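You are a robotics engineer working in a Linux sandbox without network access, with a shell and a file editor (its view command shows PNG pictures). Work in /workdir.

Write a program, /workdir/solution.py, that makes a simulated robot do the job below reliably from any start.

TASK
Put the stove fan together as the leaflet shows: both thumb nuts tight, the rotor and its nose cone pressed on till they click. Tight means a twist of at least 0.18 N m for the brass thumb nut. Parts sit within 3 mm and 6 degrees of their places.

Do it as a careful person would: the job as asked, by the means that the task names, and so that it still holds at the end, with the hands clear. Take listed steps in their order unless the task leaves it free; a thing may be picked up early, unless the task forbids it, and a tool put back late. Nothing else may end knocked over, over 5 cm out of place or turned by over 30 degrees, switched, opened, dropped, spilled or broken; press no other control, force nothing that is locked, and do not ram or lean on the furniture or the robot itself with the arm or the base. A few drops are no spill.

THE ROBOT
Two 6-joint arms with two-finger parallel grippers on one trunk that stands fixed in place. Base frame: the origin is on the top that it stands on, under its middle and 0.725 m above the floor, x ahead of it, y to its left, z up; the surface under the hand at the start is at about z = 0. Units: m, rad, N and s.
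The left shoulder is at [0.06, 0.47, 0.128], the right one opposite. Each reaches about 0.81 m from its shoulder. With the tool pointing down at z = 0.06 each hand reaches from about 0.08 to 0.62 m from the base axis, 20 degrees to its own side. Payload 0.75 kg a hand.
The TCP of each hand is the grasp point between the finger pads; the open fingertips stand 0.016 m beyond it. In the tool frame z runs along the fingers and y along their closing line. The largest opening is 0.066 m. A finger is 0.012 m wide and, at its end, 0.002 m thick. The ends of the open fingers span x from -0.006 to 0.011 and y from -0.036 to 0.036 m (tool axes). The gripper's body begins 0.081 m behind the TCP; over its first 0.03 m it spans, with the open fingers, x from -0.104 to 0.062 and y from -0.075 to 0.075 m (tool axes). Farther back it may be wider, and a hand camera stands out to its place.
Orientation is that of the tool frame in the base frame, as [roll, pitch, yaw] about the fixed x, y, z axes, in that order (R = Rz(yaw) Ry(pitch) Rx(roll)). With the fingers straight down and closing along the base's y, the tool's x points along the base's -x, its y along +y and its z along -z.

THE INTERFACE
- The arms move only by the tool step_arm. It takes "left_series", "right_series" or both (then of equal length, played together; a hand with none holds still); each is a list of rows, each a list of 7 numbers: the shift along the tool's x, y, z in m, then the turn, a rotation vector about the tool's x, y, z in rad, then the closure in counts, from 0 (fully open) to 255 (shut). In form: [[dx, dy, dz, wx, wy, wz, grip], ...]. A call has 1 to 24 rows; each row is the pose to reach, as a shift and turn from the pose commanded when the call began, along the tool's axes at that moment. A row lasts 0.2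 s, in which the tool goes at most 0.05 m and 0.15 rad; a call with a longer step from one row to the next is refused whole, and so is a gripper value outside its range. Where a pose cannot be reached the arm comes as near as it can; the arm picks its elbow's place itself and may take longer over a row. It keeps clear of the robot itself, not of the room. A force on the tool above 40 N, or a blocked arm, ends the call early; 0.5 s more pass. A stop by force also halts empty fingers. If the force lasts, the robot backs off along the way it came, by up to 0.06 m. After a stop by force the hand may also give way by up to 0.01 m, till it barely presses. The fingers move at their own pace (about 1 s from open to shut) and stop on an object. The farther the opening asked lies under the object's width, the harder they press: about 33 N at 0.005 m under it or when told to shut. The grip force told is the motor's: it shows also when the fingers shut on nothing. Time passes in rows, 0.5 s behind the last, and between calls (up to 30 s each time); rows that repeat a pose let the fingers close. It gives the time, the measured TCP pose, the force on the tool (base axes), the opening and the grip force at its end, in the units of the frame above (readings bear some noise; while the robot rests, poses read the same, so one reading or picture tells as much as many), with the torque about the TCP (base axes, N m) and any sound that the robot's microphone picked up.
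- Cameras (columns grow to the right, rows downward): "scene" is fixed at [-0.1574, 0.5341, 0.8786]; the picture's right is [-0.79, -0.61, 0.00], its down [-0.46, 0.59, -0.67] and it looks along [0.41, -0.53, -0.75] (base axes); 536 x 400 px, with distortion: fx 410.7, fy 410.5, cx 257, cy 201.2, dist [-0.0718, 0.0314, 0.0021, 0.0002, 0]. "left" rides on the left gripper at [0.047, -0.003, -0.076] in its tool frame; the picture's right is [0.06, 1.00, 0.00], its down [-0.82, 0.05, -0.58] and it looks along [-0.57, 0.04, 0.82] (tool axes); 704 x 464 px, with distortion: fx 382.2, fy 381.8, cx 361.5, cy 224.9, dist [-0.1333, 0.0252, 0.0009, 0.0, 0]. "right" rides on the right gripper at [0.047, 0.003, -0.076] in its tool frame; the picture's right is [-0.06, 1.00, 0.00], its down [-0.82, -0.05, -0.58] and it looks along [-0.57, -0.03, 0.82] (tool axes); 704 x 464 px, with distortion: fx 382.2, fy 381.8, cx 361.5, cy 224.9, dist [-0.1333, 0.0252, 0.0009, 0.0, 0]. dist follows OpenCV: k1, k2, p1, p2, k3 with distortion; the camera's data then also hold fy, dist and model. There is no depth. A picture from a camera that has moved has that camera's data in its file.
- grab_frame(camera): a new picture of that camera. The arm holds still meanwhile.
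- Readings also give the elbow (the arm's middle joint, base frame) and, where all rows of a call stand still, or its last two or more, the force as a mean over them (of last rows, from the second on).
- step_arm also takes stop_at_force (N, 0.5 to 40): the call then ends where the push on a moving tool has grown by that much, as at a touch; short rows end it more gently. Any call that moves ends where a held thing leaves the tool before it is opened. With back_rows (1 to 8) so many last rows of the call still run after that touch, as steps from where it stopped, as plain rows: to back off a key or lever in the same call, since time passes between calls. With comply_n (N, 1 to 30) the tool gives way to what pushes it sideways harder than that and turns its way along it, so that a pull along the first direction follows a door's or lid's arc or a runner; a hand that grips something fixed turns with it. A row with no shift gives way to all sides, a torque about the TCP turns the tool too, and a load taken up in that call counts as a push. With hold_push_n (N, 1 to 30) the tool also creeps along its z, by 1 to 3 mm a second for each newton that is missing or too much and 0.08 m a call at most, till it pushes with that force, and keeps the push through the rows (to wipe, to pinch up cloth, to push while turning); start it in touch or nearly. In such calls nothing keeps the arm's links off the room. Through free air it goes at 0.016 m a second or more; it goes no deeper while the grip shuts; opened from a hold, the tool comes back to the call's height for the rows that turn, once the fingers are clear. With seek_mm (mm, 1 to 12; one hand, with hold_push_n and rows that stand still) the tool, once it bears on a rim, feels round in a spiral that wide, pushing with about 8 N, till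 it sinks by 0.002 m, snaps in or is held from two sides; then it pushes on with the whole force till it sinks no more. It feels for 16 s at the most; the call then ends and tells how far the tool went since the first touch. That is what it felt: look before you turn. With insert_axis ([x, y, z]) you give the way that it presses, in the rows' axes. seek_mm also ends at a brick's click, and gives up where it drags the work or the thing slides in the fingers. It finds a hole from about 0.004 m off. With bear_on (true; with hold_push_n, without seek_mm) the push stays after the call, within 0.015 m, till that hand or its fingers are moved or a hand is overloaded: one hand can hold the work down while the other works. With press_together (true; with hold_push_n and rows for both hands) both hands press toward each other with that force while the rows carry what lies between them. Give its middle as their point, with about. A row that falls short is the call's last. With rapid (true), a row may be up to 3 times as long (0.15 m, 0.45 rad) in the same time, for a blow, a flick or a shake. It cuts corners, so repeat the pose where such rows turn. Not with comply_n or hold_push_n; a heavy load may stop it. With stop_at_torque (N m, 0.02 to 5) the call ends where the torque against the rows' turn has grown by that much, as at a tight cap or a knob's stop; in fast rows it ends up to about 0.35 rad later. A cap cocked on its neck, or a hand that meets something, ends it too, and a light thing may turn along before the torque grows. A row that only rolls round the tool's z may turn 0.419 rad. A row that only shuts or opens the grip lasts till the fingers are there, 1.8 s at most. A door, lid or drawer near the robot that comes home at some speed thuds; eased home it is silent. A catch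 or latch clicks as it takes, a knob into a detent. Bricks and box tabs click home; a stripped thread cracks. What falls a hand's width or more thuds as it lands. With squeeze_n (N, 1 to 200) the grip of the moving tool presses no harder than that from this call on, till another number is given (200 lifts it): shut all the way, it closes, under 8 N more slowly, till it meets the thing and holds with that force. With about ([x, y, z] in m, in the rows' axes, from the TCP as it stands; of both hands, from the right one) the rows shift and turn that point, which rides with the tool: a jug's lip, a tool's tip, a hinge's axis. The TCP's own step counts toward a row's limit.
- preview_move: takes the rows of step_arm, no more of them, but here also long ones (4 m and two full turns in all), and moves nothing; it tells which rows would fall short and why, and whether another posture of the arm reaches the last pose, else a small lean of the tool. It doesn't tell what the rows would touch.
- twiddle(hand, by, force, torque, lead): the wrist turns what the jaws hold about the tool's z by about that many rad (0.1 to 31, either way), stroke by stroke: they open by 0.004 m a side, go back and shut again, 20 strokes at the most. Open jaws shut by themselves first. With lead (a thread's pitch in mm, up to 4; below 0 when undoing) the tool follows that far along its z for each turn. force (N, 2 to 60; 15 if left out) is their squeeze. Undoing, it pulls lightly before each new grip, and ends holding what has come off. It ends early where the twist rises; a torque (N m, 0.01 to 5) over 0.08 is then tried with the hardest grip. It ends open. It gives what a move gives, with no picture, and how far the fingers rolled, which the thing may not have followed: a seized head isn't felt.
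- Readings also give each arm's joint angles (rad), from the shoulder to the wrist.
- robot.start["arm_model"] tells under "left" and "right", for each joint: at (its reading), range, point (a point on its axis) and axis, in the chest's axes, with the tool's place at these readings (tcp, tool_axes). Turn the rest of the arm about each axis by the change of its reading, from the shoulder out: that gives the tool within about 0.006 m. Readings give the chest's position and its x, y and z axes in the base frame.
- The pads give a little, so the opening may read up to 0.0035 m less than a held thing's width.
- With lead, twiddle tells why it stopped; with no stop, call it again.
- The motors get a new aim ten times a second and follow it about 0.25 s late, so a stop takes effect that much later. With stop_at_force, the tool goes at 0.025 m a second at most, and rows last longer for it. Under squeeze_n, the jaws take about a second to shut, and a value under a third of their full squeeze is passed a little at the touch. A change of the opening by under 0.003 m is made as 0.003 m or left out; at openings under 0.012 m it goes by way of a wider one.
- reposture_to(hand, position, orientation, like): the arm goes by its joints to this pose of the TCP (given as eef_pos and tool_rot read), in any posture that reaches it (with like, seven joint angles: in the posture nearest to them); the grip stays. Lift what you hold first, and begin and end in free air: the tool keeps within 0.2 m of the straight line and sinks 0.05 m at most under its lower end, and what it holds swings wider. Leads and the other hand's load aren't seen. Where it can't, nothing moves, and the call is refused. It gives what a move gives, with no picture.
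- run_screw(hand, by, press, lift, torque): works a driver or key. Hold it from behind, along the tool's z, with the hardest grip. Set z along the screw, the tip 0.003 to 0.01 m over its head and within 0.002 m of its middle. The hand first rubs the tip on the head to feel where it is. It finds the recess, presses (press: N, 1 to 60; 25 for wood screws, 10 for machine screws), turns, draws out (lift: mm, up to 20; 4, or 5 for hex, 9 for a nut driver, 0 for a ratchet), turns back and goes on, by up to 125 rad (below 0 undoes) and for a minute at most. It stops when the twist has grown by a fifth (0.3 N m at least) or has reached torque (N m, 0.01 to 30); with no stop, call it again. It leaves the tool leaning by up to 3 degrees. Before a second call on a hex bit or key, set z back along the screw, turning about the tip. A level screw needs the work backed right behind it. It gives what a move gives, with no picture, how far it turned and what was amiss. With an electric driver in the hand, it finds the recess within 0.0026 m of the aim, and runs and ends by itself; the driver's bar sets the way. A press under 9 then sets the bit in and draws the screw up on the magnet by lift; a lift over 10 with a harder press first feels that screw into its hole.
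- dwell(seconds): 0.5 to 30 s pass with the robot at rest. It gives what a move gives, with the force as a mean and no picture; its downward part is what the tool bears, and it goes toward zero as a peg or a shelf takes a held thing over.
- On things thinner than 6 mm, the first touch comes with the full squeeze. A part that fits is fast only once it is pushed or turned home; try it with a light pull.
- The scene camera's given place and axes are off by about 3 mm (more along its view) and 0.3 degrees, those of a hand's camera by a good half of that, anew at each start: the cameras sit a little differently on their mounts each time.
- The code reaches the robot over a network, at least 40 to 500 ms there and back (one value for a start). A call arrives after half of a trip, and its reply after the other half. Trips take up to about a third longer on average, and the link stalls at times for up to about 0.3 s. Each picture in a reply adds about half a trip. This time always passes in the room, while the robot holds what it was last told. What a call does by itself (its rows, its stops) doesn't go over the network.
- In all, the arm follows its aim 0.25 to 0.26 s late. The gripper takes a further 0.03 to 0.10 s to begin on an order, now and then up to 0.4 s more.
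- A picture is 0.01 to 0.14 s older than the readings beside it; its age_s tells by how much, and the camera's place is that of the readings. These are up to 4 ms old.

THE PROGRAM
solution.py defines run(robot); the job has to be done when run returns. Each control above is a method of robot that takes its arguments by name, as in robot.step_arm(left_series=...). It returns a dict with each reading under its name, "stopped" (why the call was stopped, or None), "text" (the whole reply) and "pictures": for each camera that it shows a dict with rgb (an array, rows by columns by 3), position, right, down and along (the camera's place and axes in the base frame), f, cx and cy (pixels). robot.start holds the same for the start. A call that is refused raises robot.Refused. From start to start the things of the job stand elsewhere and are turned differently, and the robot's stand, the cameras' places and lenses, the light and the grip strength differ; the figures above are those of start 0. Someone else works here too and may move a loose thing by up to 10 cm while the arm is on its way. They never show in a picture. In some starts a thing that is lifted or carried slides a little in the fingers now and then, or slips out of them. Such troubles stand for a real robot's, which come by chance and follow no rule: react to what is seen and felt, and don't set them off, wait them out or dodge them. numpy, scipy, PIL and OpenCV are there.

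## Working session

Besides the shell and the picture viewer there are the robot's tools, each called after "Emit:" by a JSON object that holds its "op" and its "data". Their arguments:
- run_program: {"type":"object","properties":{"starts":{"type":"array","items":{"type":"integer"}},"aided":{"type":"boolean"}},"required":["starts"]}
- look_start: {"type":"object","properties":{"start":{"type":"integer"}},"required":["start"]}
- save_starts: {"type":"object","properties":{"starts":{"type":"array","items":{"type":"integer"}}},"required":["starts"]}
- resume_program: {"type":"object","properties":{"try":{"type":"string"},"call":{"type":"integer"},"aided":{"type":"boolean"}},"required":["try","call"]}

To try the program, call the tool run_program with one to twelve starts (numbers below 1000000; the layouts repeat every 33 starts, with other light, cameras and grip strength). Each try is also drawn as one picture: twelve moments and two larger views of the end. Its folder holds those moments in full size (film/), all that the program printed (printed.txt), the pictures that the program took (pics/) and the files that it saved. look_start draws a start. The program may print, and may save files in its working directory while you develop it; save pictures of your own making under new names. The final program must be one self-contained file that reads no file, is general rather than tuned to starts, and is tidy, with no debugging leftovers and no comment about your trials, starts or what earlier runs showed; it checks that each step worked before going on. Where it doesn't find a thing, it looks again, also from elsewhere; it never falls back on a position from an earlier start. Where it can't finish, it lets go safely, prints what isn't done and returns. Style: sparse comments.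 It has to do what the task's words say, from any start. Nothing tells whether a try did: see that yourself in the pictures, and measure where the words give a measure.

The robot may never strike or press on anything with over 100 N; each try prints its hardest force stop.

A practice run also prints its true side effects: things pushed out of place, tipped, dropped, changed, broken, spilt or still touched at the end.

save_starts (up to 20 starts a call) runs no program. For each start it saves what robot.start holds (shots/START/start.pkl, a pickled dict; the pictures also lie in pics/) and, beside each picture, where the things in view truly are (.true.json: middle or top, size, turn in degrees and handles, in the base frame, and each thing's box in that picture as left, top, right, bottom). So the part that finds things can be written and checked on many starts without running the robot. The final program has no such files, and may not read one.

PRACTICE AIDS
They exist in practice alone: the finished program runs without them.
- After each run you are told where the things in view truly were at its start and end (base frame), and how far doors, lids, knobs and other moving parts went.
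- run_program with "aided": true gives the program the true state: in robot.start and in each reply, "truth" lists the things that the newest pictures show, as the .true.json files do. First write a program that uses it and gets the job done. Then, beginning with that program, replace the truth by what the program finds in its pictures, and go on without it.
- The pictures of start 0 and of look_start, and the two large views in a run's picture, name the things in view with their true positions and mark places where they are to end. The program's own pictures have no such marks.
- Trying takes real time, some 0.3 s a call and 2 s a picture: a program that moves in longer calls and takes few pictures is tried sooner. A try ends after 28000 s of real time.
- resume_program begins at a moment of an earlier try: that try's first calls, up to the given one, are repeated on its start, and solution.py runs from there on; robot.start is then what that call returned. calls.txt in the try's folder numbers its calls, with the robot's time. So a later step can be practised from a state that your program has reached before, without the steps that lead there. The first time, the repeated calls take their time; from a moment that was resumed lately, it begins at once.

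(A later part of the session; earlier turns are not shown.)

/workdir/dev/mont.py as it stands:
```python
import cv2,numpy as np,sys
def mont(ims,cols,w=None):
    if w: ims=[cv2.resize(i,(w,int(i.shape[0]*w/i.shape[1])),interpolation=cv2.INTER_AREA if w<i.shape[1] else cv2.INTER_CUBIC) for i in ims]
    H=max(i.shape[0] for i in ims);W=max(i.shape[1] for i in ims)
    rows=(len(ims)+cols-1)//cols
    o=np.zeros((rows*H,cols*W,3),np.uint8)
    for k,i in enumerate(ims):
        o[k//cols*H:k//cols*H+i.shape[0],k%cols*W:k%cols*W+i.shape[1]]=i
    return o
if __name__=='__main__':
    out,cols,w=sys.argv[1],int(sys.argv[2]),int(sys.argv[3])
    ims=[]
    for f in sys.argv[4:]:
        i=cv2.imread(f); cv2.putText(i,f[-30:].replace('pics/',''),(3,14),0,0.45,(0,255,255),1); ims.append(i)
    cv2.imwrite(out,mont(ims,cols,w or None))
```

View /workdir/view/m1.png

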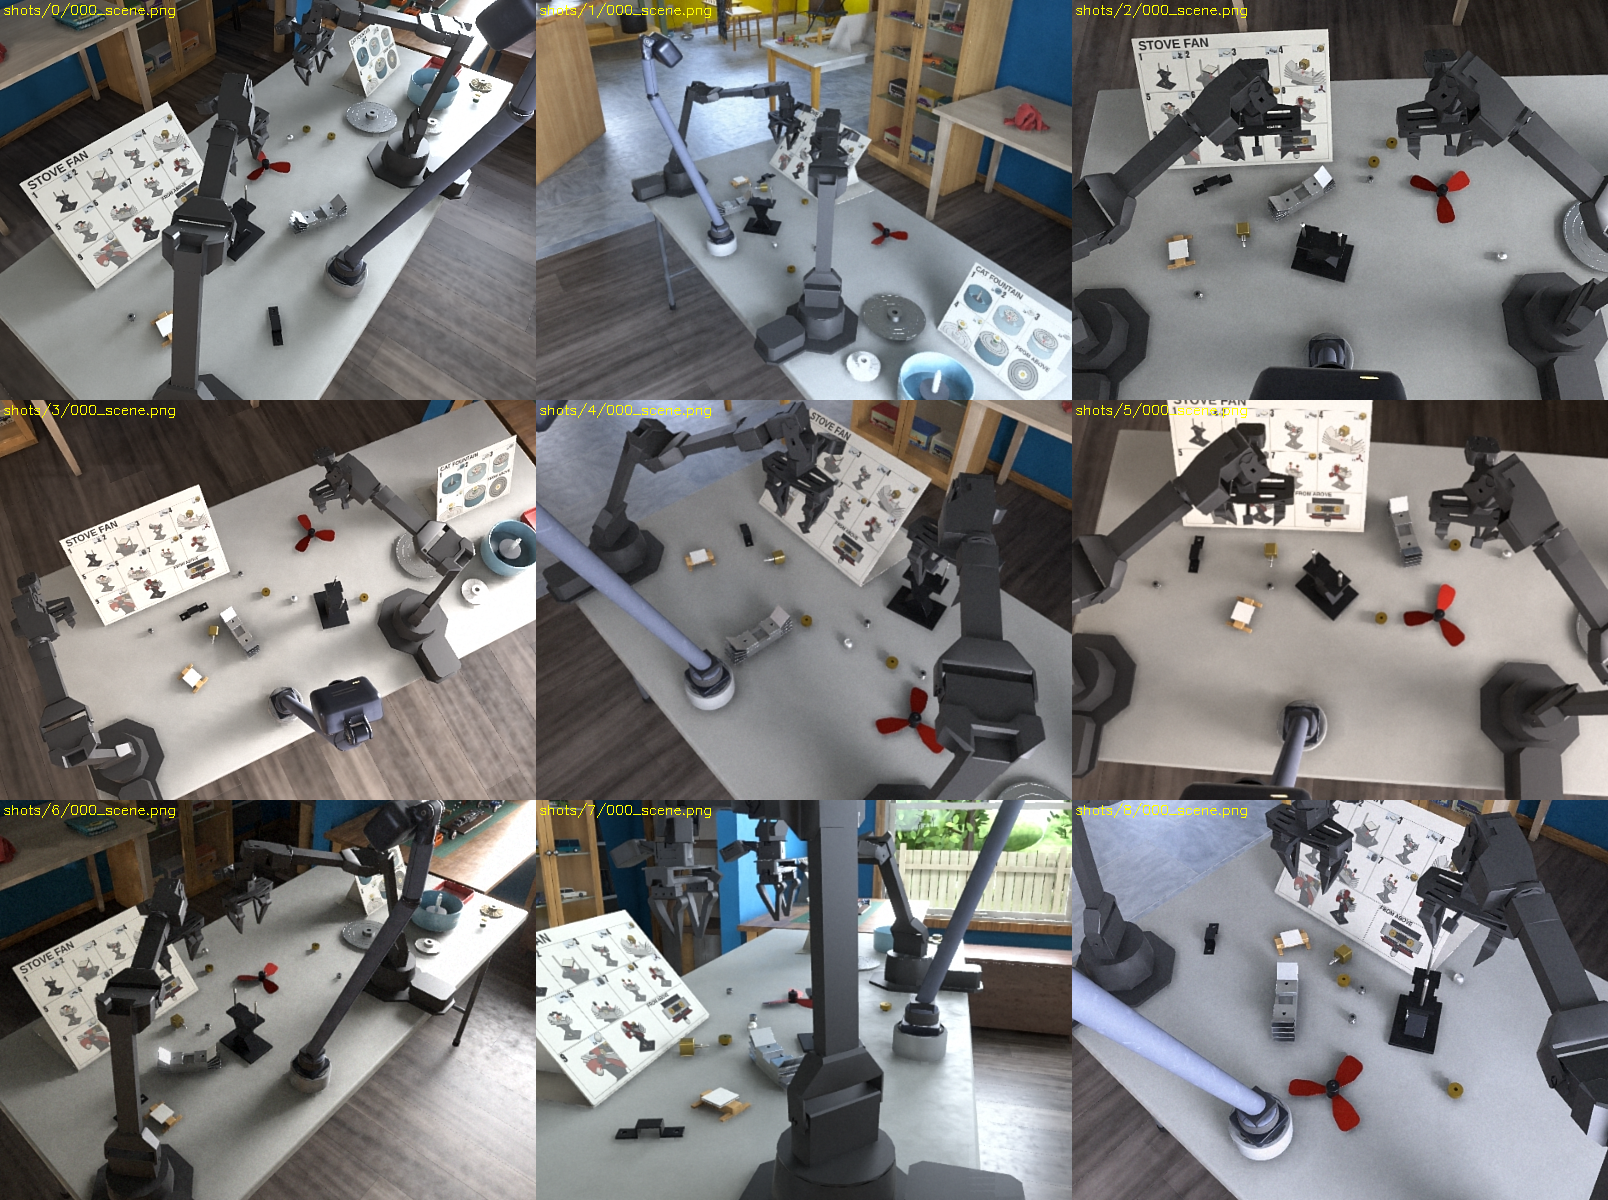

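```bash
cd /workdir; cat > solution.py <<'E'
import numpy as np, os, sys, time
from scipy.spatial.transform import Rotation as Rot
def run(robot):
    print(os.getcwd(), os.listdir('.'), os.path.exists('/workdir/dev'), sys.version, os.cpu_count())
    print([m for m in dir(robot) if not m.startswith('_')])
    st=robot.start
    print(st.keys())
    cmd={h:(np.array(st[h+'_eef_pos']),Rot.from_euler('xyz',st[h+'_tool_rot'])) for h in ('left','right')}
    def go(h,p,R,grip=0):
        p0,R0=cmd[h]
        d=R0.inv().apply(np.array(p)-p0); w=(R0.inv()*R).as_rotvec()
        n=int(max(np.linalg.norm(d)/0.03,np.linalg.norm(w)/0.12))+1
        rows=[[*(d*k/n),*(w*k/n),grip] for k in range(1,n+1)]
        rows+= [rows[-1]]*2
        r=robot.step_arm(**{h+'_series':rows})
        cmd[h]=(np.array(p),R)
        print(p, r['text'], list(r['pictures']))
        return r
    down=Rot.from_euler('xyz',[np.pi,0,np.pi])
    R=Rot.from_euler('y',-0.45)*down
    for y in (0.02,0.12,0.22,0.32):
        go('left',[0.50,y,0.22],R)
    for y in (0.32,0.22,0.12,0.02):
        go('left',[0.43,y,0.15],R)
    r=robot.grab_frame(camera='left'); print(r.keys(), r['text'])
E
```

```text
(no output)
```

Emit:
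{"op": "run_program", "data": {"starts": [0], "aided": true}}

```text
start 0: the program ran to its end; ended at 15 s after 9 calls; force stops 0; side effects: none; picture: runs/004_start0/film.png
truly, at the start (base frame, m): stove fan stand middle [0.282, 0.061, 0.087], turned 88.0 degrees; thermoelectric tile middle [0.249, 0.35, 0.016], turned -110.0 degrees; finned heat sink middle [0.15, -0.118, 0.028], turned -118.0 degrees; fan motor middle [0.364, 0.198, 0.014], turned -104.0 degrees; motor strap middle [0.062, 0.198, 0.009], turned 134.0 degrees; steel spacer middle [0.332, 0.386, 0.007], turned -125.0 degrees; steel spacer middle [0.363, 0.0, 0.007], turned 90.0 degrees; brass thumb nut middle [0.385, -0.422, 0.008], turned -171.0 degrees; brass thumb nut middle [0.3, -0.44, 0.008], turned -34.0 degrees; three-vaned rotor middle [0.379, -0.207, 0.016], turned 120.0 degrees; nose cone middle [0.405, -0.354, 0.01], turned 176.0 degrees; leaflet middle [0.554, 0.169, 0.118], turned -96.0 degrees; fountain cover middle [0.245, -0.62, 0.013], turned -90.0 degrees; tile rest middle [0.249, 0.35, 0.007], turned -110.0 degrees
truly, at the end (base frame, m): stove fan stand middle [0.282, 0.061, 0.087], turned 88.0 degrees; thermoelectric tile middle [0.249, 0.35, 0.016], turned -110.0 degrees; finned heat sink middle [0.15, -0.118, 0.028], turned -118.0 degrees; fan motor middle [0.364, 0.198, 0.014], turned -104.0 degrees; motor strap middle [0.062, 0.198, 0.009], turned 134.0 degrees; steel spacer middle [0.332, 0.386, 0.007], turned -125.0 degrees; steel spacer middle [0.363, 0.0, 0.007], turned 90.0 degrees; brass thumb nut middle [0.385, -0.422, 0.008], turned -171.0 degrees; brass thumb nut middle [0.3, -0.44, 0.008], turned -34.0 degrees; three-vaned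 rotor middle [0.379, -0.207, 0.016], turned 120.0 degrees; nose cone middle [0.405, -0.354, 0.01], turned 176.0 degrees; leaflet middle [0.554, 0.169, 0.118], turned -96.0 degrees; tile rest middle [0.249, 0.35, 0.007], turned -110.0 degrees; fountain cover middle [0.245, -0.62, 0.013], turned -90.0 degrees
n force: [-2.14, 3.08, -2.35]
left_ft_torque: [-0.1, -0.03, 0.02]
left_width: 0.0659
left_grip_force: 0.0
left_joint angles: [0.918, -0.192, 0.0, 1.897, -0.12, 1.344, 0.939]
left_elbow: [0.061, 0.4689, 0.4338]
right_eef_pos: [0.3345, -0.3407, 0.2735]
right_tool_rot: [3.14, -0.013, -3.142]
right_force: [-0.5, 0.3, -0.3]
right_mean force: [-0.22, 0.38, -0.26]
right_ft_torque: [-0.04, 0.01, 0.02]
right_width: 0.0659
right_grip_force: 0.0
right_joint angles: [0.435, -0.169, 0.0, 1.609, 0.009, 1.714, 0.435]
right_elbow: [0.0668, -0.467, 0.4341]
left joints allow a turn about the tool's z of: [4.014, -2.094]
chest position: [0.0001, -0.0, 0.1278]
chest axes: [[1.0, 0.0, 0.0], [0.0, 1.0, 0.0], [0.0, 0.0, 1.0]] []
[0.43, 0.12, 0.15] time_s: 13.0
left_eef_pos: [0.2722, 0.131, 0.1965]
left_tool_rot: [3.142, 0.15, -3.141]
left_force: [-2.5, 6.0, -2.2]
left_mean force: [-2.1, 4.38, -2.32]
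left_ft_torque: [-0.14, -0.02, 0.0]
left_width: 0.0659
left_grip_force: 0.0
left_joint angles: [1.077, 0.089, 0.0, 1.573, -0.133, 1.408, 1.093]
left_elbow: [0.1011, 0.3941, 0.422]
right_eef_pos: [0.3345, -0.3407, 0.2735]
right_tool_rot: [3.14, -0.013, -3.142]
right_force: [-1.0, 0.2, 0.1]
right_mean force: [-0.2, 0.07, -0.23]
right_ft_torque: [-0.04, 0.04, -0.02]
right_width: 0.0659
right_grip_force: 0.0
right_joint angles: [0.435, -0.169, 0.0, 1.609, 0.009, 1.714, 0.435]
right_elbow: [0.0668, -0.467, 0.4341]
left joints allow a turn about the tool's z of: [4.014, -1.92]
chest position: [0.0001, -0.0, 0.1278]
chest axes: [[1.0, 0.0, 0.0], [0.0, 1.0, 0.0], [0.0, 0.0, 1.0]] []
[0.43, 0.02, 0.15] time_s: 14.9
left_eef_pos: [0.2726, 0.0312, 0.1965]
left_tool_rot: [3.14, 0.15, -3.141]
left_force: [-3.4, 6.5, -2.0]
left_mean force: [-2.57, 6.33, -2.58]
left_ft_torque: [-0.13, -0.03, -0.04]
left_width: 0.0659
left_grip_force: 0.0
left_joint angles: [1.176, 0.417, 0.0, 1.1, -0.14, 1.567, 1.171]
left_elbow: [0.1279, 0.307, 0.3781]
right_eef_pos: [0.3345, -0.3407, 0.2735]
right_tool_rot: [3.14, -0.013, -3.142]
right_force: [-0.1, 1.2, -1.2]
right_mean force: [-0.3, -0.12, -0.47]
right_ft_torque: [-0.01, 0.01, 0.0]
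right_width: 0.0659
right_grip_force: 0.1
right_joint angles: [0.435, -0.169, 0.0, 1.609, 0.009, 1.714, 0.435]
right_elbow: [0.0668, -0.467, 0.4341]
left joints allow a turn about the tool's z of: [4.189, -1.745]
chest position: [0.0001, -0.0, 0.1278]
chest axes: [[1.0, 0.0, 0.0], [0.0, 1.0, 0.0], [0.0, 0.0, 1.0]] []
dict_keys(['stopped', 'text', 'taken', 'truth', 'pictures']) taken
```

```bash
cd /workdir; ls -R runs/004_start0; cat runs/004_start0/calls.txt; head -c 5000 runs/004_start0/printed.txt; grep -n "^\[" runs/004_start0/printed.txt
```

```text
runs/004_start0:
calls.txt
film
film.png
pics
printed.txt
solution.py

runs/004_start0/film:
00_0s.png
01_0s.png
02_5s.png
03_5s.png
04_5s.png
05_5s.png
06_11s.png
07_11s.png
08_11s.png
09_11s.png
10_15s.png
11_15s.png

runs/004_start0/pics:
000_left.json
000_left.png
000_right.json
000_right.png
000_scene.json
000_scene.png
011_left.json
011_left.png
1 1.3 s step_arm
2 3.4 s step_arm
3 5.3 s step_arm
4 7.2 s step_arm
5 9.2 s step_arm
6 11.1 s step_arm
7 13.0 s step_arm
8 14.9 s step_arm
9 15.2 s grab_frame
/workdir/runs/004_start0 ['.link', 'solution.py', 'printed.txt', 'pics'] True 3.13.15 (main, Aug  5 2026, 12:25:43) [GCC 15.3.0] 2
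['Refused', 'start']
dict_keys(['stopped', 'text', 'time_s', 'left_eef_pos', 'left_tool_rot', 'left_force', 'left_ft_torque', 'left_width', 'left_grip_force', 'left_joint angles', 'left_elbow', 'right_eef_pos', 'right_tool_rot', 'right_force', 'right_ft_torque', 'right_width', 'right_grip_force', 'right_joint angles', 'right_elbow', 'chest position', 'chest axes', 'truth', 'pictures', 'arm_model'])
[0.5, 0.02, 0.22] time_s: 1.3
left_eef_pos: [0.3592, 0.0273, 0.2466]
left_tool_rot: [-3.135, 0.15, 3.14]
left_force: [-1.6, 2.7, -0.8]
left_ft_torque: [-0.09, 0.01, -0.03]
left_width: 0.0659
left_grip_force: 0.0
left_joint angles: [1.023, 0.803, 0.0, 0.243, -0.136, 2.007, 0.956]
left_elbow: [0.1939, 0.25, 0.2941]
left hand out of reach, approached as far as the arm can: row 3 (row 3: the arm is stretched; short by 0.008 m and 0.017 rad)
right_eef_pos: [0.3345, -0.3407, 0.2735]
right_tool_rot: [3.14, -0.013, -3.142]
right_force: [-1.2, 0.0, -0.1]
right_ft_torque: [-0.02, 0.03, -0.08]
right_width: 0.0659
right_grip_force: 0.1
right_joint angles: [0.435, -0.169, 0.0, 1.609, 0.007, 1.714, 0.435]
right_elbow: [0.0668, -0.467, 0.4341]
left joints allow a turn about the tool's z of: [4.014, -2.094]
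chest position: [0.0001, -0.0, 0.1278]
chest axes: [[1.0, 0.0, 0.0], [0.0, 1.0, 0.0], [0.0, 0.0, 1.0]] []
[0.5, 0.12, 0.22] time_s: 3.4
left_eef_pos: [0.3607, 0.1252, 0.2332]
left_tool_rot: [3.121, 0.134, 3.138]
left_force: [4.0, -6.1, 4.2]
left_mean force: [4.87, -5.82, 2.9]
left_ft_torque: [0.11, 0.06, 0.03]
left_width: 0.0659
left_grip_force: 0.1
left_joint angles: [0.904, 0.3, 0.0, 1.155, -0.119, 1.618, 0.894]
left_elbow: [0.1498, 0.3561, 0.3969]
right_eef_pos: [0.3345, -0.3407, 0.2735]
right_tool_rot: [3.14, -0.013, -3.142]
right_force: [0.1, 0.6, 0.0]
right_mean force: [-0.79, 0.25, -0.21]
right_ft_torque: [-0.05, 0.07, 0.04]
right_width: 0.0659
right_grip_force: 0.2
right_joint angles: [0.435, -0.169, 0.0, 1.609, 0.007, 1.714, 0.435]
right_elbow: [0.0668, -0.467, 0.4341]
left joints allow a turn about the tool's z of: [3.84, -2.094]
chest position: [0.0001, -0.0, 0.1278]
chest axes: [[1.0, 0.0, 0.0], [0.0, 1.0, 0.0], [0.0, 0.0, 1.0]] []
[0.5, 0.22, 0.22] time_s: 5.3
left_eef_pos: [0.3611, 0.2273, 0.2355]
left_tool_rot: [3.129, 0.134, -3.142]
left_force: [4.1, -4.4, 3.6]
left_mean force: [4.4, -3.77, 2.19]
left_ft_torque: [0.15, 0.05, 0.04]
left_width: 0.0659
left_grip_force: 0.1
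left_joint angles: [0.73, 0.028, 0.0, 1.518, -0.099, 1.503, 0.731]
left_elbow: [0.1113, 0.425, 0.4259]
right_eef_pos: [0.3345, -0.3407, 0.2735]
right_tool_rot: [3.14, -0.013, -3.142]
right_force: [-0.6, -0.9, 1.1]
right_mean force: [-0.94, 0.24, -0.15]
right_ft_torque: [-0.03, 0.02, 0.0]
right_width: 0.0659
right_grip_force: 0.0
right_joint angles: [0.435, -0.169, 0.0, 1.609, 0.007, 1.714, 0.435]
right_elbow: [0.0668, -0.467, 0.4341]
left joints allow a turn about the tool's z of: [3.665, -2.269]
chest position: [0.0001, -0.0, 0.1278]
chest axes: [[1.0, 0.0, 0.0], [0.0, 1.0, 0.0], [0.0, 0.0, 1.0]] []
[0.5, 0.32, 0.22] time_s: 7.2
left_eef_pos: [0.36, 0.3274, 0.2377]
left_tool_rot: [3.138, 0.135, -3.141]
left_force: [4.3, -1.8, 1.5]
left_mean force: [3.91, -2.66, 2.16]
left_ft_torque: [0.09, 0.06, 0.07]
left_width: 0.0659
left_grip_force: 0.0
left_joint angles: [0.483, -0.168, 0.0, 1.731, -0.066, 1.461, 0.487]
left_elbow: [0.0681, 0.4659, 0.4338]
right_eef_pos: [0.3345, -0.3407, 0.2735]
right_tool_rot: [3.14, -0.013, -3.142]
right_force: [-1.1, -0.5, -0.3]
right_mean force: [-0.52, 0.13, -0.15]
right_ft_torque: [-0.01, 0.0, -0.01]
right_width: 0.0659
right_grip_force: 0.1
right_joint angles: [0.435, -0.169, 0.0, 1.609, 0.007, 1.714, 0.435]
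right_elbow: [0.0668, -0.467, 0.4341]
left joints allow a turn about the tool's z of: [3.491, -2.443]
chest position: [0.0001, -0.0, 0.1278]
chest axes: [[1.0, 0.0, 0.0], [0.0, 1.0, 0.0], [0.0, 0.0, 1.0]] []
[0.43, 0.32, 0.15] time_s: 9.2
left_eef_pos: [0.2738, 0.3284, 0.1948]
left_tool_rot: [3.142, 0.141, -3.14]
left_force: [2.8, -2.7, 2.3]
left_mean force: [3.47, -2.15, 1.59]
left_ft_torque: [0.03, 0.15, 0.02]
left_width: 0.0659
left_grip_force: 0.0
left_joint angles: [0.653, -0.408, 0.0, 2.094, -0.087, 1.346, 0.667]
left_elbow: [0.0091, 0.509, 0.4267]
right_eef_pos: [0.3345, -0.3407, 0.2735]
right_tool_rot: [3.14, -0.013, -3.142]
right_force: [-0.6, 0.6, -1.1]
right_mean force: [-0.4, 0.14, -0.51]
right_ft_torque: [-0.02, 0.02, -0.01]
right_width: 0.0659
right_grip_force: 0.0
right_joint angles: [0.435, -0.169, 0.0, 1.609, 0.009, 1.714, 0.435]
right_elbow: [0.0668, -0.467, 0.4341]
left joints allow a turn about the tool's z of: [3.665, -2.269]
chest position: [0.0001, -0.0, 0.1278]
chest axes: [[1.0, 0.0, 0.0], [0.0, 1.0, 0.0], [0.0, 0.0, 1.0]] []
[0.43, 0.22, 0.15] time_s: 11.1
left_eef_pos: [0.2714, 0.2322, 0.1963]
left_tool_rot: [-3.138, 0.15, -3.142]
left_force: [-1.5, 3.8, 2:['Refused', 'start']
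4:[0.5, 0.02, 0.22] time_s: 1.3
25:[0.5, 0.12, 0.22] time_s: 3.4
47:[0.5, 0.22, 0.22] time_s: 5.3
69:[0.5, 0.32, 0.22] time_s: 7.2
91:[0.43, 0.32, 0.15] time_s: 9.2
113:[0.43, 0.22, 0.15] time_s: 11.1
135:[0.43, 0.12, 0.15] time_s: 13.0
157:[0.43, 0.02, 0.15] time_s: 14.9
```

View /workdir/runs/004_start0/film.png

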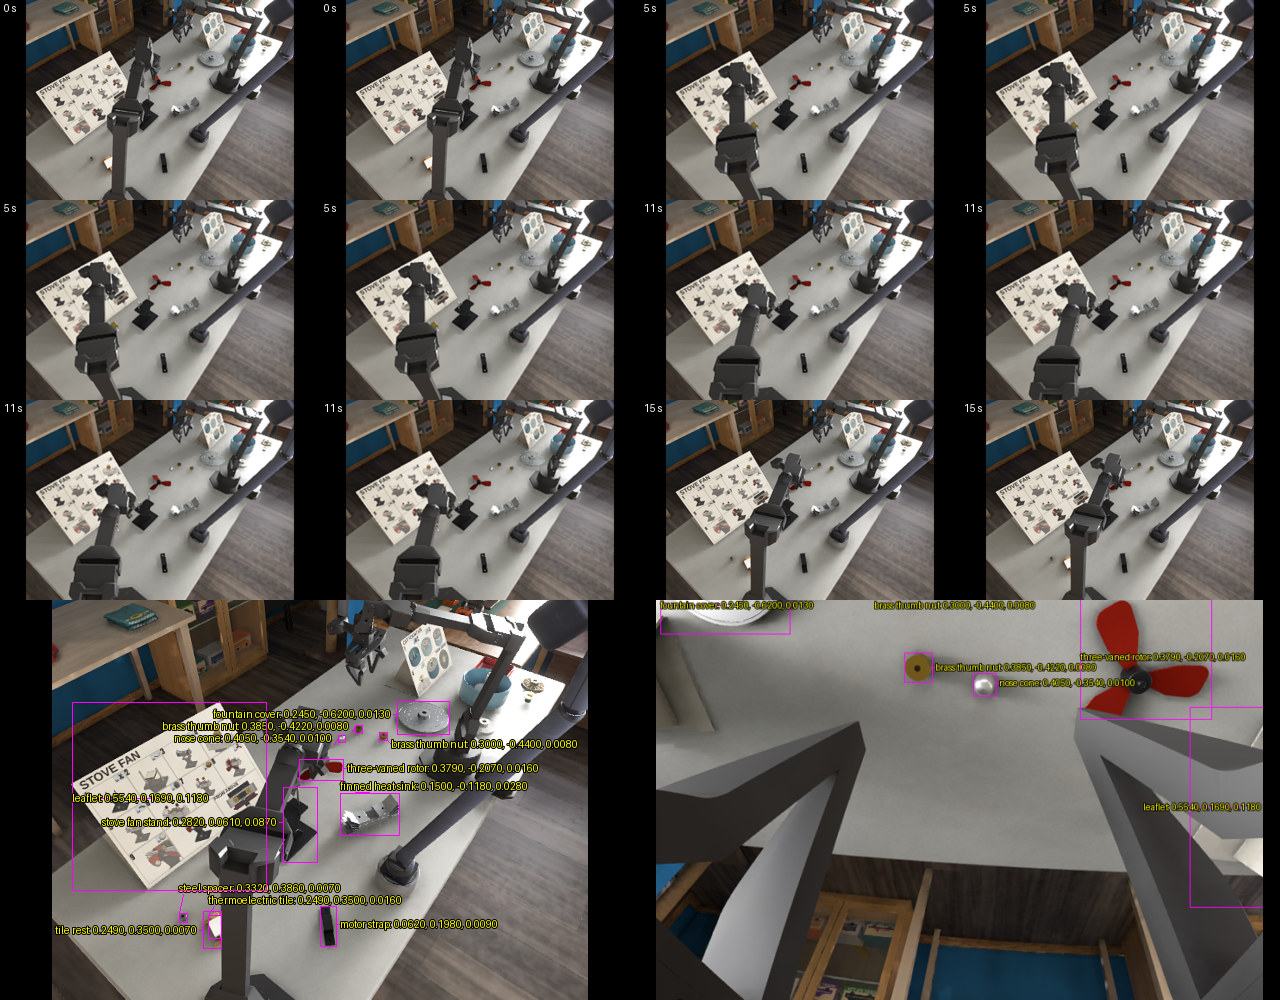

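```bash
cd /workdir; cat > solution.py <<'E'
import numpy as np, os, sys, time
from scipy.spatial.transform import Rotation as Rot
def run(robot):
    st=robot.start
    cmd={h:(np.array(st[h+'_eef_pos']),Rot.from_euler('xyz',st[h+'_tool_rot'])) for h in ('left','right')}
    def go(h,p,R,grip=0):
        p0,R0=cmd[h]
        d=R0.inv().apply(np.array(p)-p0); w=(R0.inv()*R).as_rotvec()
        n=int(max(np.linalg.norm(d)/0.03,np.linalg.norm(w)/0.12))+1
        rows=[[*(d*k/n),*(w*k/n),grip] for k in range(1,n+1)]
        rows+= [rows[-1]]*2
        r=robot.step_arm(**{h+'_series':rows})
        cmd[h]=(np.array(p),R)
        print(p, r[h+'_eef_pos'], r['stopped'], 'reach' in r['text'])
        robot.grab_frame(camera=h)
        return r
    down=Rot.from_euler('xyz',[np.pi,0,np.pi])
    go('left',[0.35,0.2,0.25],down)
    R=Rot.from_euler('y',-0.45)*down
    go('left',[0.45,0.2,0.24],R)
    for y in (0.30,0.20,0.11):
        go('left',[0.52,y,0.21],R)
    for y in (0.04,0.12,0.22,0.32):
        go('left',[0.47,y,0.15],R)
    for y in (0.32,0.22,0.12,0.04):
        go('left',[0.43,y,0.09],R)
E
```

```text
(no output)
```

Emit:
{"op": "run_program", "data": {"starts": [3], "aided": true}}

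```text
start 3: the program ran to its end; ended at 25 s after 26 calls; force stops 0; side effects: none; picture: runs/005_start3/film.png
truly, at the start (base frame, m): stove fan stand middle [0.206, -0.263, 0.087], turned -13.0 degrees; thermoelectric tile middle [0.189, 0.21, 0.016], turned -66.0 degrees; finned heat sink middle [0.253, 0.027, 0.028], turned -171.0 degrees; fan motor middle [0.279, 0.104, 0.014], turned -119.0 degrees; motor strap middle [0.378, 0.125, 0.009], turned -87.0 degrees; steel spacer middle [0.376, 0.269, 0.007], turned 64.0 degrees; steel spacer middle [0.43, -0.056, 0.007], turned -54.0 degrees; brass thumb nut middle [0.192, -0.369, 0.008], turned -73.0 degrees; brass thumb nut middle [0.339, -0.102, 0.008], turned 121.0 degrees; three-vaned rotor middle [0.473, -0.325, 0.016], turned -91.0 degrees; nose cone middle [0.282, -0.172, 0.01], turned 120.0 degrees; leaflet middle [0.569, 0.18, 0.118], turned -90.0 degrees; fountain cover middle [0.245, -0.62, 0.013], turned -90.0 degrees; tile rest middle [0.189, 0.21, 0.007], turned -66.0 degrees
truly, at the end (base frame, m): stove fan stand middle [0.206, -0.263, 0.087], turned -13.0 degrees; thermoelectric tile middle [0.189, 0.21, 0.016], turned -66.0 degrees; finned heat sink middle [0.253, 0.027, 0.028], turned -171.0 degrees; fan motor middle [0.279, 0.104, 0.014], turned -119.0 degrees; steel spacer middle [0.376, 0.269, 0.007], turned 64.0 degrees; steel spacer middle [0.43, -0.056, 0.007], turned -54.0 degrees; brass thumb nut middle [0.192, -0.369, 0.008], turned -73.0 degrees; brass thumb nut middle [0.339, -0.102, 0.008], turned 121.0 degrees; three-vaned rotor middle [0.473, -0.325, 0.016], turned -91.0 degrees; nose cone middle [0.282, -0.172, 0.01], turned 120.0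 degrees; leaflet middle [0.569, 0.18, 0.118], turned -90.0 degrees; tile rest middle [0.189, 0.21, 0.007], turned -66.0 degrees; fountain cover middle [0.245, -0.62, 0.013], turned -90.0 degrees
[0.35, 0.2, 0.25] [0.3497, 0.2001, 0.2495] None False
[0.45, 0.2, 0.24] [0.4484, 0.1977, 0.2445] None False
[0.52, 0.3, 0.21] [0.5186, 0.2979, 0.216] None False
[0.52, 0.2, 0.21] [0.5203, 0.202, 0.2107] None False
[0.52, 0.11, 0.21] [0.5201, 0.1107, 0.2077] None False
[0.47, 0.04, 0.15] [0.4717, 0.0419, 0.1524] None False
[0.47, 0.12, 0.15] [0.47, 0.1191, 0.1306] None False
[0.47, 0.22, 0.15] [0.4712, 0.219, 0.1373] None False
[0.47, 0.32, 0.15] [0.4705, 0.32, 0.1417] None False
[0.43, 0.32, 0.09] [0.43, 0.3223, 0.0827] None False
[0.43, 0.22, 0.09] [0.4297, 0.2227, 0.0897] None False
[0.43, 0.12, 0.09] [0.431, 0.1232, 0.0888] None False
[0.43, 0.04, 0.09] [0.4312, 0.0434, 0.0878] None False
```

```bash
cd /workdir; ls runs/005_start3/pics; python3 -c "
import cv2,glob,sys
sys.path.insert(0,'dev')
from mont import mont
fs=sorted(glob.glob('runs/005_start3/pics/*left.png'))[1:]
ims=[cv2.imread(f)[::-1,::-1] for f in fs]
cv2.imwrite('view/m1.png',mont(ims[1:7],2))
cv2.imwrite('view/m2.png',mont(ims[7:13],2))
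"
```

```text
000_left.json
000_left.png
000_right.json
000_right.png
000_scene.json
000_scene.png
002_left.json
002_left.png
004_left.json
004_left.png
007_left.json
007_left.png
009_left.json
009_left.png
011_left.json
011_left.png
014_left.json
014_left.png
016_left.json
016_left.png
018_left.json
018_left.png
021_left.json
021_left.png
023_left.json
023_left.png
025_left.json
025_left.png
028_left.json
028_left.png
030_left.json
030_left.png
```

View /workdir/view/m1.png

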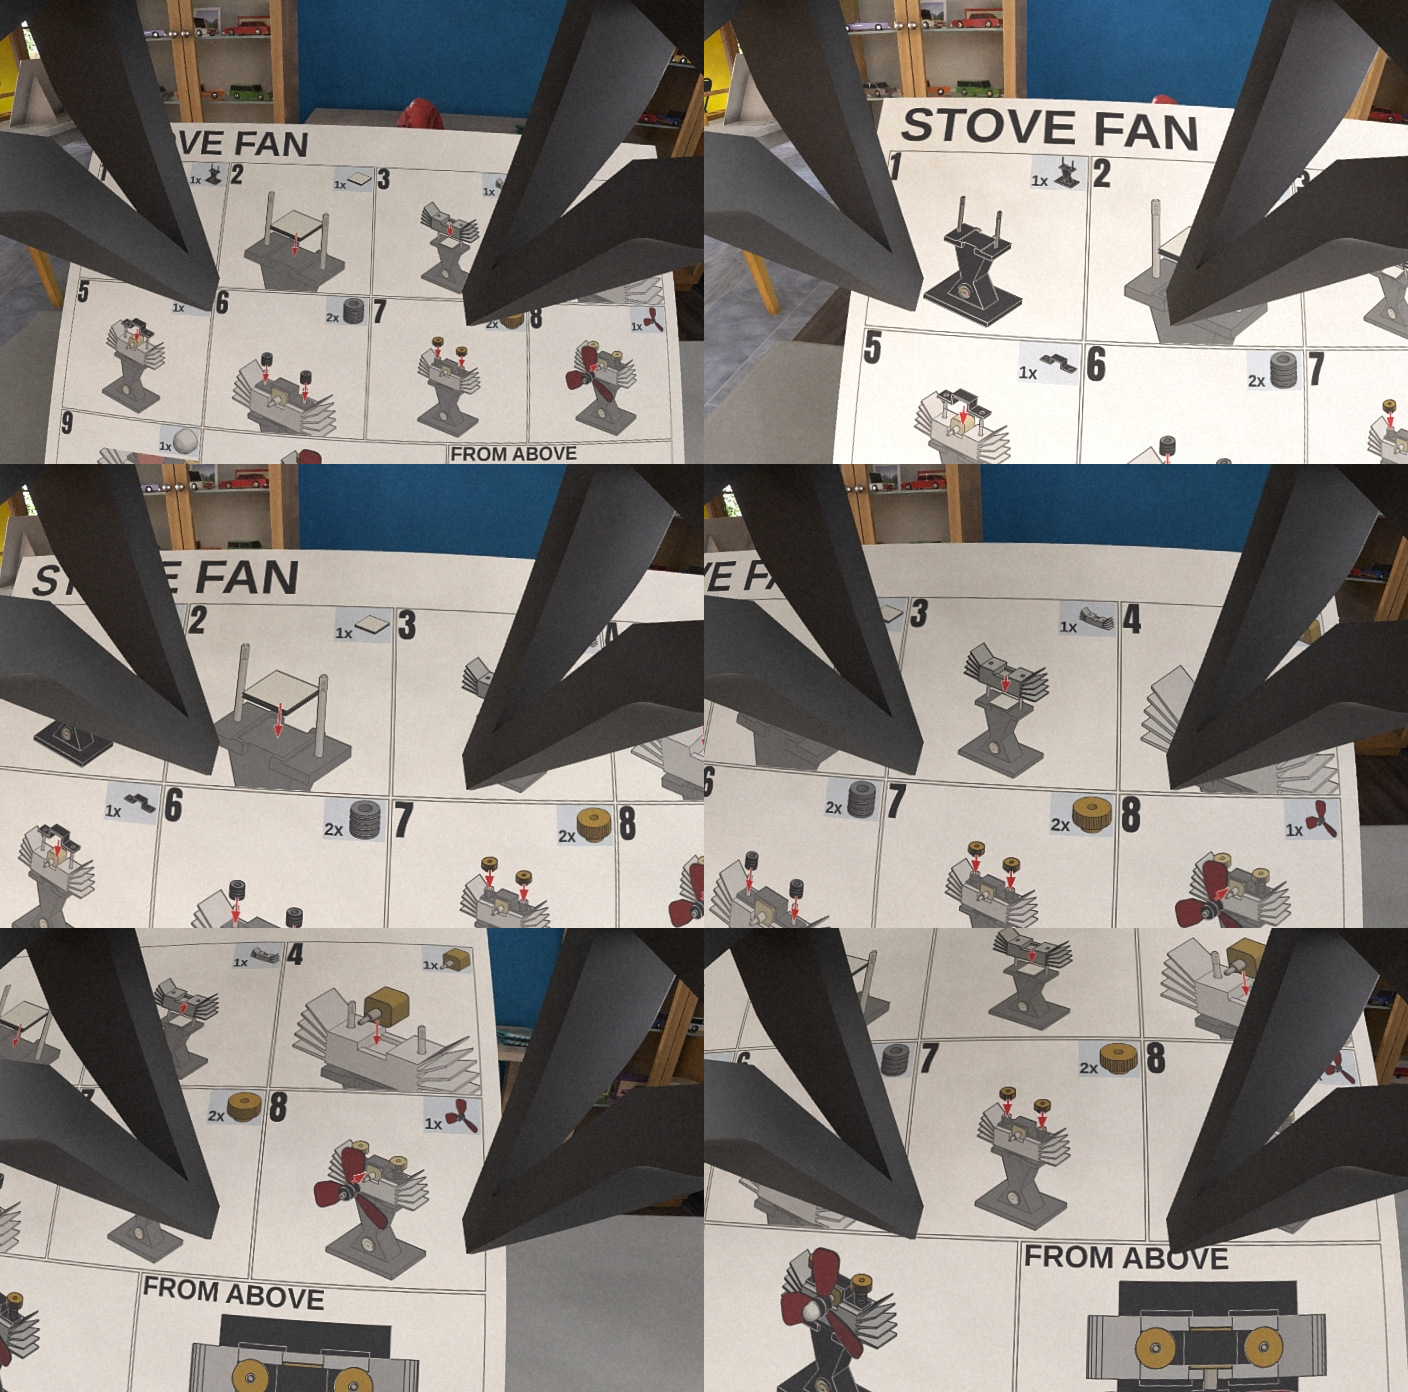

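View /workdir/view/m2.png

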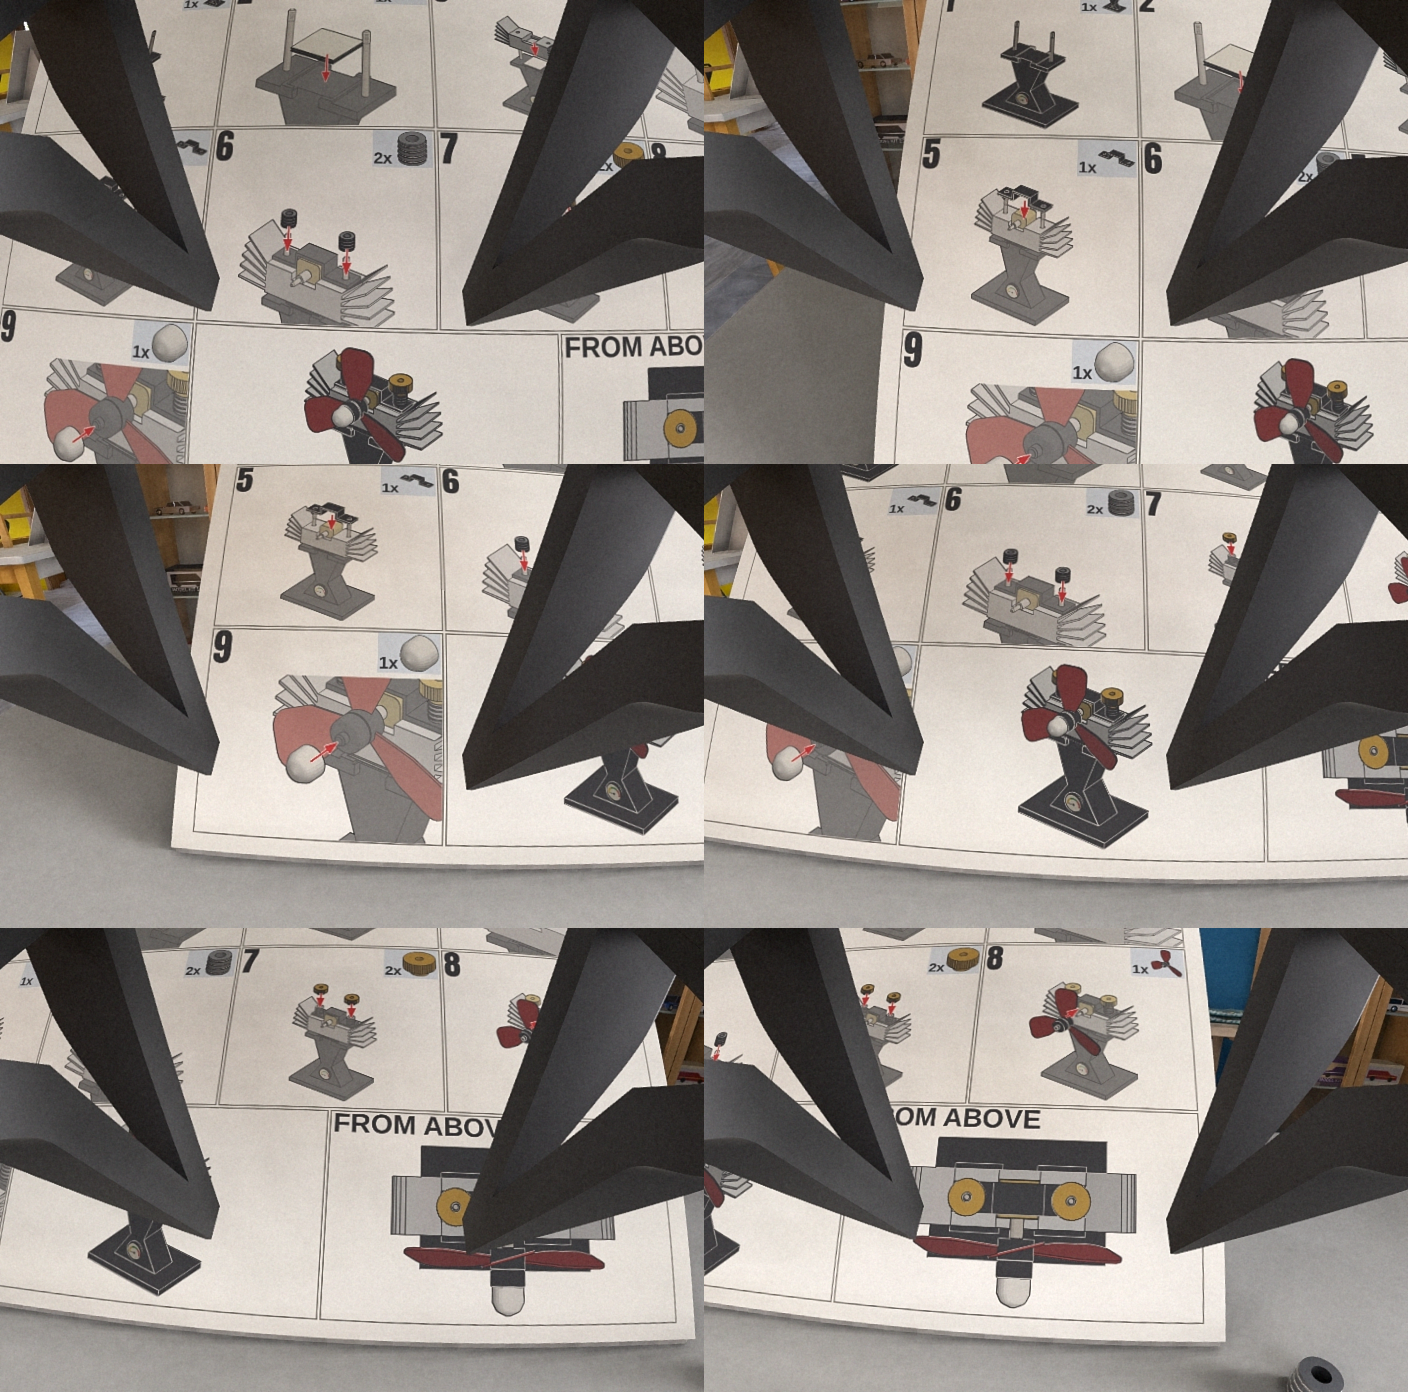

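```bash
cd /workdir; pip list 2>/dev/null | head -40; which gcc g++ cc; cat > dev/kin.py <<'E'
import numpy as np
from scipy.spatial.transform import Rotation as Rot
def rv(w): return Rot.from_rotvec(w).as_matrix()
def logr(R): return Rot.from_matrix(R).as_rotvec()
def pose(R=None,p=(0,0,0)):
    T=np.eye(4)
    if R is not None: T[:3,:3]=R
    T[:3,3]=p; return T
def inv(T): return pose(T[:3,:3].T,-T[:3,:3].T@T[:3,3])
def rx(a): return rv([a,0,0])
def ry(a): return rv([0,a,0])
def rz(a): return rv([0,0,a])
DOWN=np.diag([-1.,1,-1])
J6=[0,1,3,4,5,6]
def read_pose(r,h): return pose(Rot.from_euler('xyz',r[h+'_tool_rot']).as_matrix(),r[h+'_eef_pos'])
def read_q(r,h): return np.array(r[h+'_joint angles'])[J6]
class Kin:
    def __init__(s,start,h):
        m=start['arm_model'][h]
        s.q0=np.array(m['at'])[J6]; s.lim=np.array(m['range'])[J6]
        s.pt=np.array(m['point'])[J6]+start['chest position']; s.ax=np.array(m['axis'])[J6]
        s.ax/=np.linalg.norm(s.ax,axis=1)[:,None]
        s.T0=pose(Rot.from_matrix(np.array(m['tool_axes']).T).as_matrix(),np.array(m['tcp'])+start['chest position'])
    def chain(s,q):
        T=np.eye(4);P=[];A=[]
        for i in range(6):
            P.append(T[:3,:3]@s.pt[i]+T[:3,3]);A.append(T[:3,:3]@s.ax[i])
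            R=rv(s.ax[i]*(q[i]-s.q0[i])); T=T@pose(R,s.pt[i]-R@s.pt[i])
        return T@s.T0,np.array(P),np.array(A)
    def fk(s,q): return s.chain(q)[0]
    def jac(s,q):
        T,P,A=s.chain(q); return np.vstack([np.cross(A,T[:3,3]-P).T,A.T])
    def ik(s,T,q):
        q=q.copy()
        for _ in range(50):
            F=s.fk(q); e=np.r_[T[:3,3]-F[:3,3],logr(T[:3,:3]@F[:3,:3].T)]
            if abs(e).max()<1e-7: break
            J=s.jac(q); d=np.linalg.solve(J.T@J+1e-6*np.eye(6),J.T@e)
            q+=d*min(1,0.3/abs(d).max())
        return q
E
python3 - <<'E'
import sys,pickle; sys.path.insert(0,'/workdir/dev')
from kin import *
np.set_printoptions(precision=4,suppress=True)
for s in (0,1,3,10):
  st=pickle.load(open(f'/workdir/shots/{s}/start.pkl','rb'))
  for h in ('left','right'):
    k=Kin(st,h); T,P,A=k.chain(np.zeros(6)); print(h,T[:3].ravel()); 
    if s<2: print(np.c_[P,A])
E
cat > solution.py <<'E'
import sys,pickle; sys.path.insert(0,'/workdir/dev')
from kin import *
def run(robot):
    st=robot.start; log=[]
    cmd={h:read_pose(st,h) for h in ('left','right')}
    def go(h,T,grip=0,hold=2,tag=''):
        D=inv(cmd[h])@T; d=D[:3,3]; w=logr(D[:3,:3])
        n=int(max(np.linalg.norm(d)/0.03,np.linalg.norm(w)/0.12))+1
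        rows=[[*(d*k/n),*(w*k/n),grip] for k in range(1,n+1)]
        rows+= [rows[-1]]*hold
        r=robot.step_arm(**{h+'_series':rows})
        cmd[h]=T
        log.append((tag,h,T,{k:v for k,v in r.items() if k not in('pictures','truth')}))
        return r
    h='left'; k=Kin(st,h)
    T=pose(DOWN,[0.25,0.03,0.2])
    r=robot.reposture_to(hand=h,position=[0.25,0.03,0.2],orientation=[np.pi,0,np.pi]); cmd[h]=T
    print(r['text'])
    print(robot.preview_move(left_series=[[0,0,0.01,0,0,0,0],[-0.4,0,0,0,0,0,0]])['text'])
    q=k.ik(T,k.q0)
    for j in range(6):
        s=[0.004,0.004,0.005,0.01,0.01,0.01][j]
        for a in list(range(0,9))+list(range(7,-9,-1))+list(range(-7,1)):
            qq=q.copy(); qq[j]+=a*s
            go(h,k.fk(qq),tag=('sweep',j,qq),hold=1)
    r=robot.dwell(seconds=5); print(r['text'])
    pickle.dump((st,log),open('log.pkl','wb'))
E
```

```text
left [ 1.      0.0006 -0.001   0.1195 -0.0006  1.      0.0001  0.4701  0.001
 -0.0001  1.      0.9276]
[[ 0.0601  0.47    0.0798  0.      0.     -1.    ]
 [ 0.0601  0.47    0.1278 -0.      1.      0.    ]
 [ 0.1196  0.47    0.4278 -0.      1.     -0.    ]
 [ 0.1196  0.47    0.6278  0.0002 -0.     -1.    ]
 [ 0.1196  0.47    0.7278 -0.0001  1.     -0.0001]
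 [ 0.1196  0.47    0.8326  0.0002 -0.0001 -1.    ]]
right [ 1.     -0.0007 -0.0008  0.1195  0.0007  1.      0.     -0.47    0.0008
 -0.      1.      0.9276]
[[ 0.0601 -0.47    0.0798  0.      0.      1.    ]
 [ 0.0601 -0.47    0.1278  0.      1.      0.    ]
 [ 0.1196 -0.47    0.4279  0.      1.     -0.    ]
 [ 0.1196 -0.47    0.6279  0.      0.0001  1.    ]
 [ 0.1196 -0.47    0.7279  0.0001  1.      0.    ]
 [ 0.1196 -0.47    0.8326 -0.      0.      1.    ]]
left [ 1.      0.0009 -0.0007  0.1196 -0.0009  1.     -0.      0.4701  0.0007
  0.      1.      0.9277]
[[ 0.0601  0.4701  0.08    0.      0.     -1.    ]
 [ 0.0601  0.4701  0.128   0.0001  1.      0.    ]
 [ 0.1197  0.4701  0.428   0.0001  1.      0.    ]
 [ 0.1197  0.4701  0.628  -0.0001  0.     -1.    ]
 [ 0.1197  0.4701  0.728   0.      1.      0.    ]
 [ 0.1197  0.4701  0.8327 -0.0001  0.     -1.    ]]
right [ 1.     -0.0009 -0.0008  0.1195  0.0009  1.     -0.     -0.4699  0.0008
  0.      1.      0.9277]
[[ 0.0601 -0.4699  0.08    0.      0.      1.    ]
 [ 0.0601 -0.4699  0.128   0.      1.      0.    ]
 [ 0.1197 -0.4699  0.428   0.      1.     -0.    ]
 [ 0.1197 -0.4699  0.628  -0.      0.      1.    ]
 [ 0.1196 -0.4699  0.728  -0.0001  1.      0.    ]
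 [ 0.1196 -0.4699  0.8327 -0.     -0.      1.    ]]
left [ 1.      0.0008 -0.0008  0.1195 -0.0008  1.      0.0001  0.4701  0.0008
 -0.0001  1.      0.9278]
right [ 1.     -0.0009 -0.0007  0.1196  0.0009  1.      0.     -0.4699  0.0007
 -0.      1.      0.9278]
left [ 1.      0.0008 -0.0007  0.1197 -0.0008  1.      0.      0.4701  0.0007
 -0.      1.      0.9275]
right [ 1.     -0.0008 -0.0008  0.1197  0.0008  1.     -0.0001 -0.47    0.0008
  0.0001  1.      0.9276]which: no gcc in (/usr/local/sbin:/usr/local/bin:/usr/sbin:/usr/bin:/sbin:/bin)
which: no g++ in (/usr/local/sbin:/usr/local/bin:/usr/sbin:/usr/bin:/sbin:/bin)
which: no cc in (/usr/local/sbin:/usr/local/bin:/usr/sbin:/usr/bin:/sbin:/bin)
```

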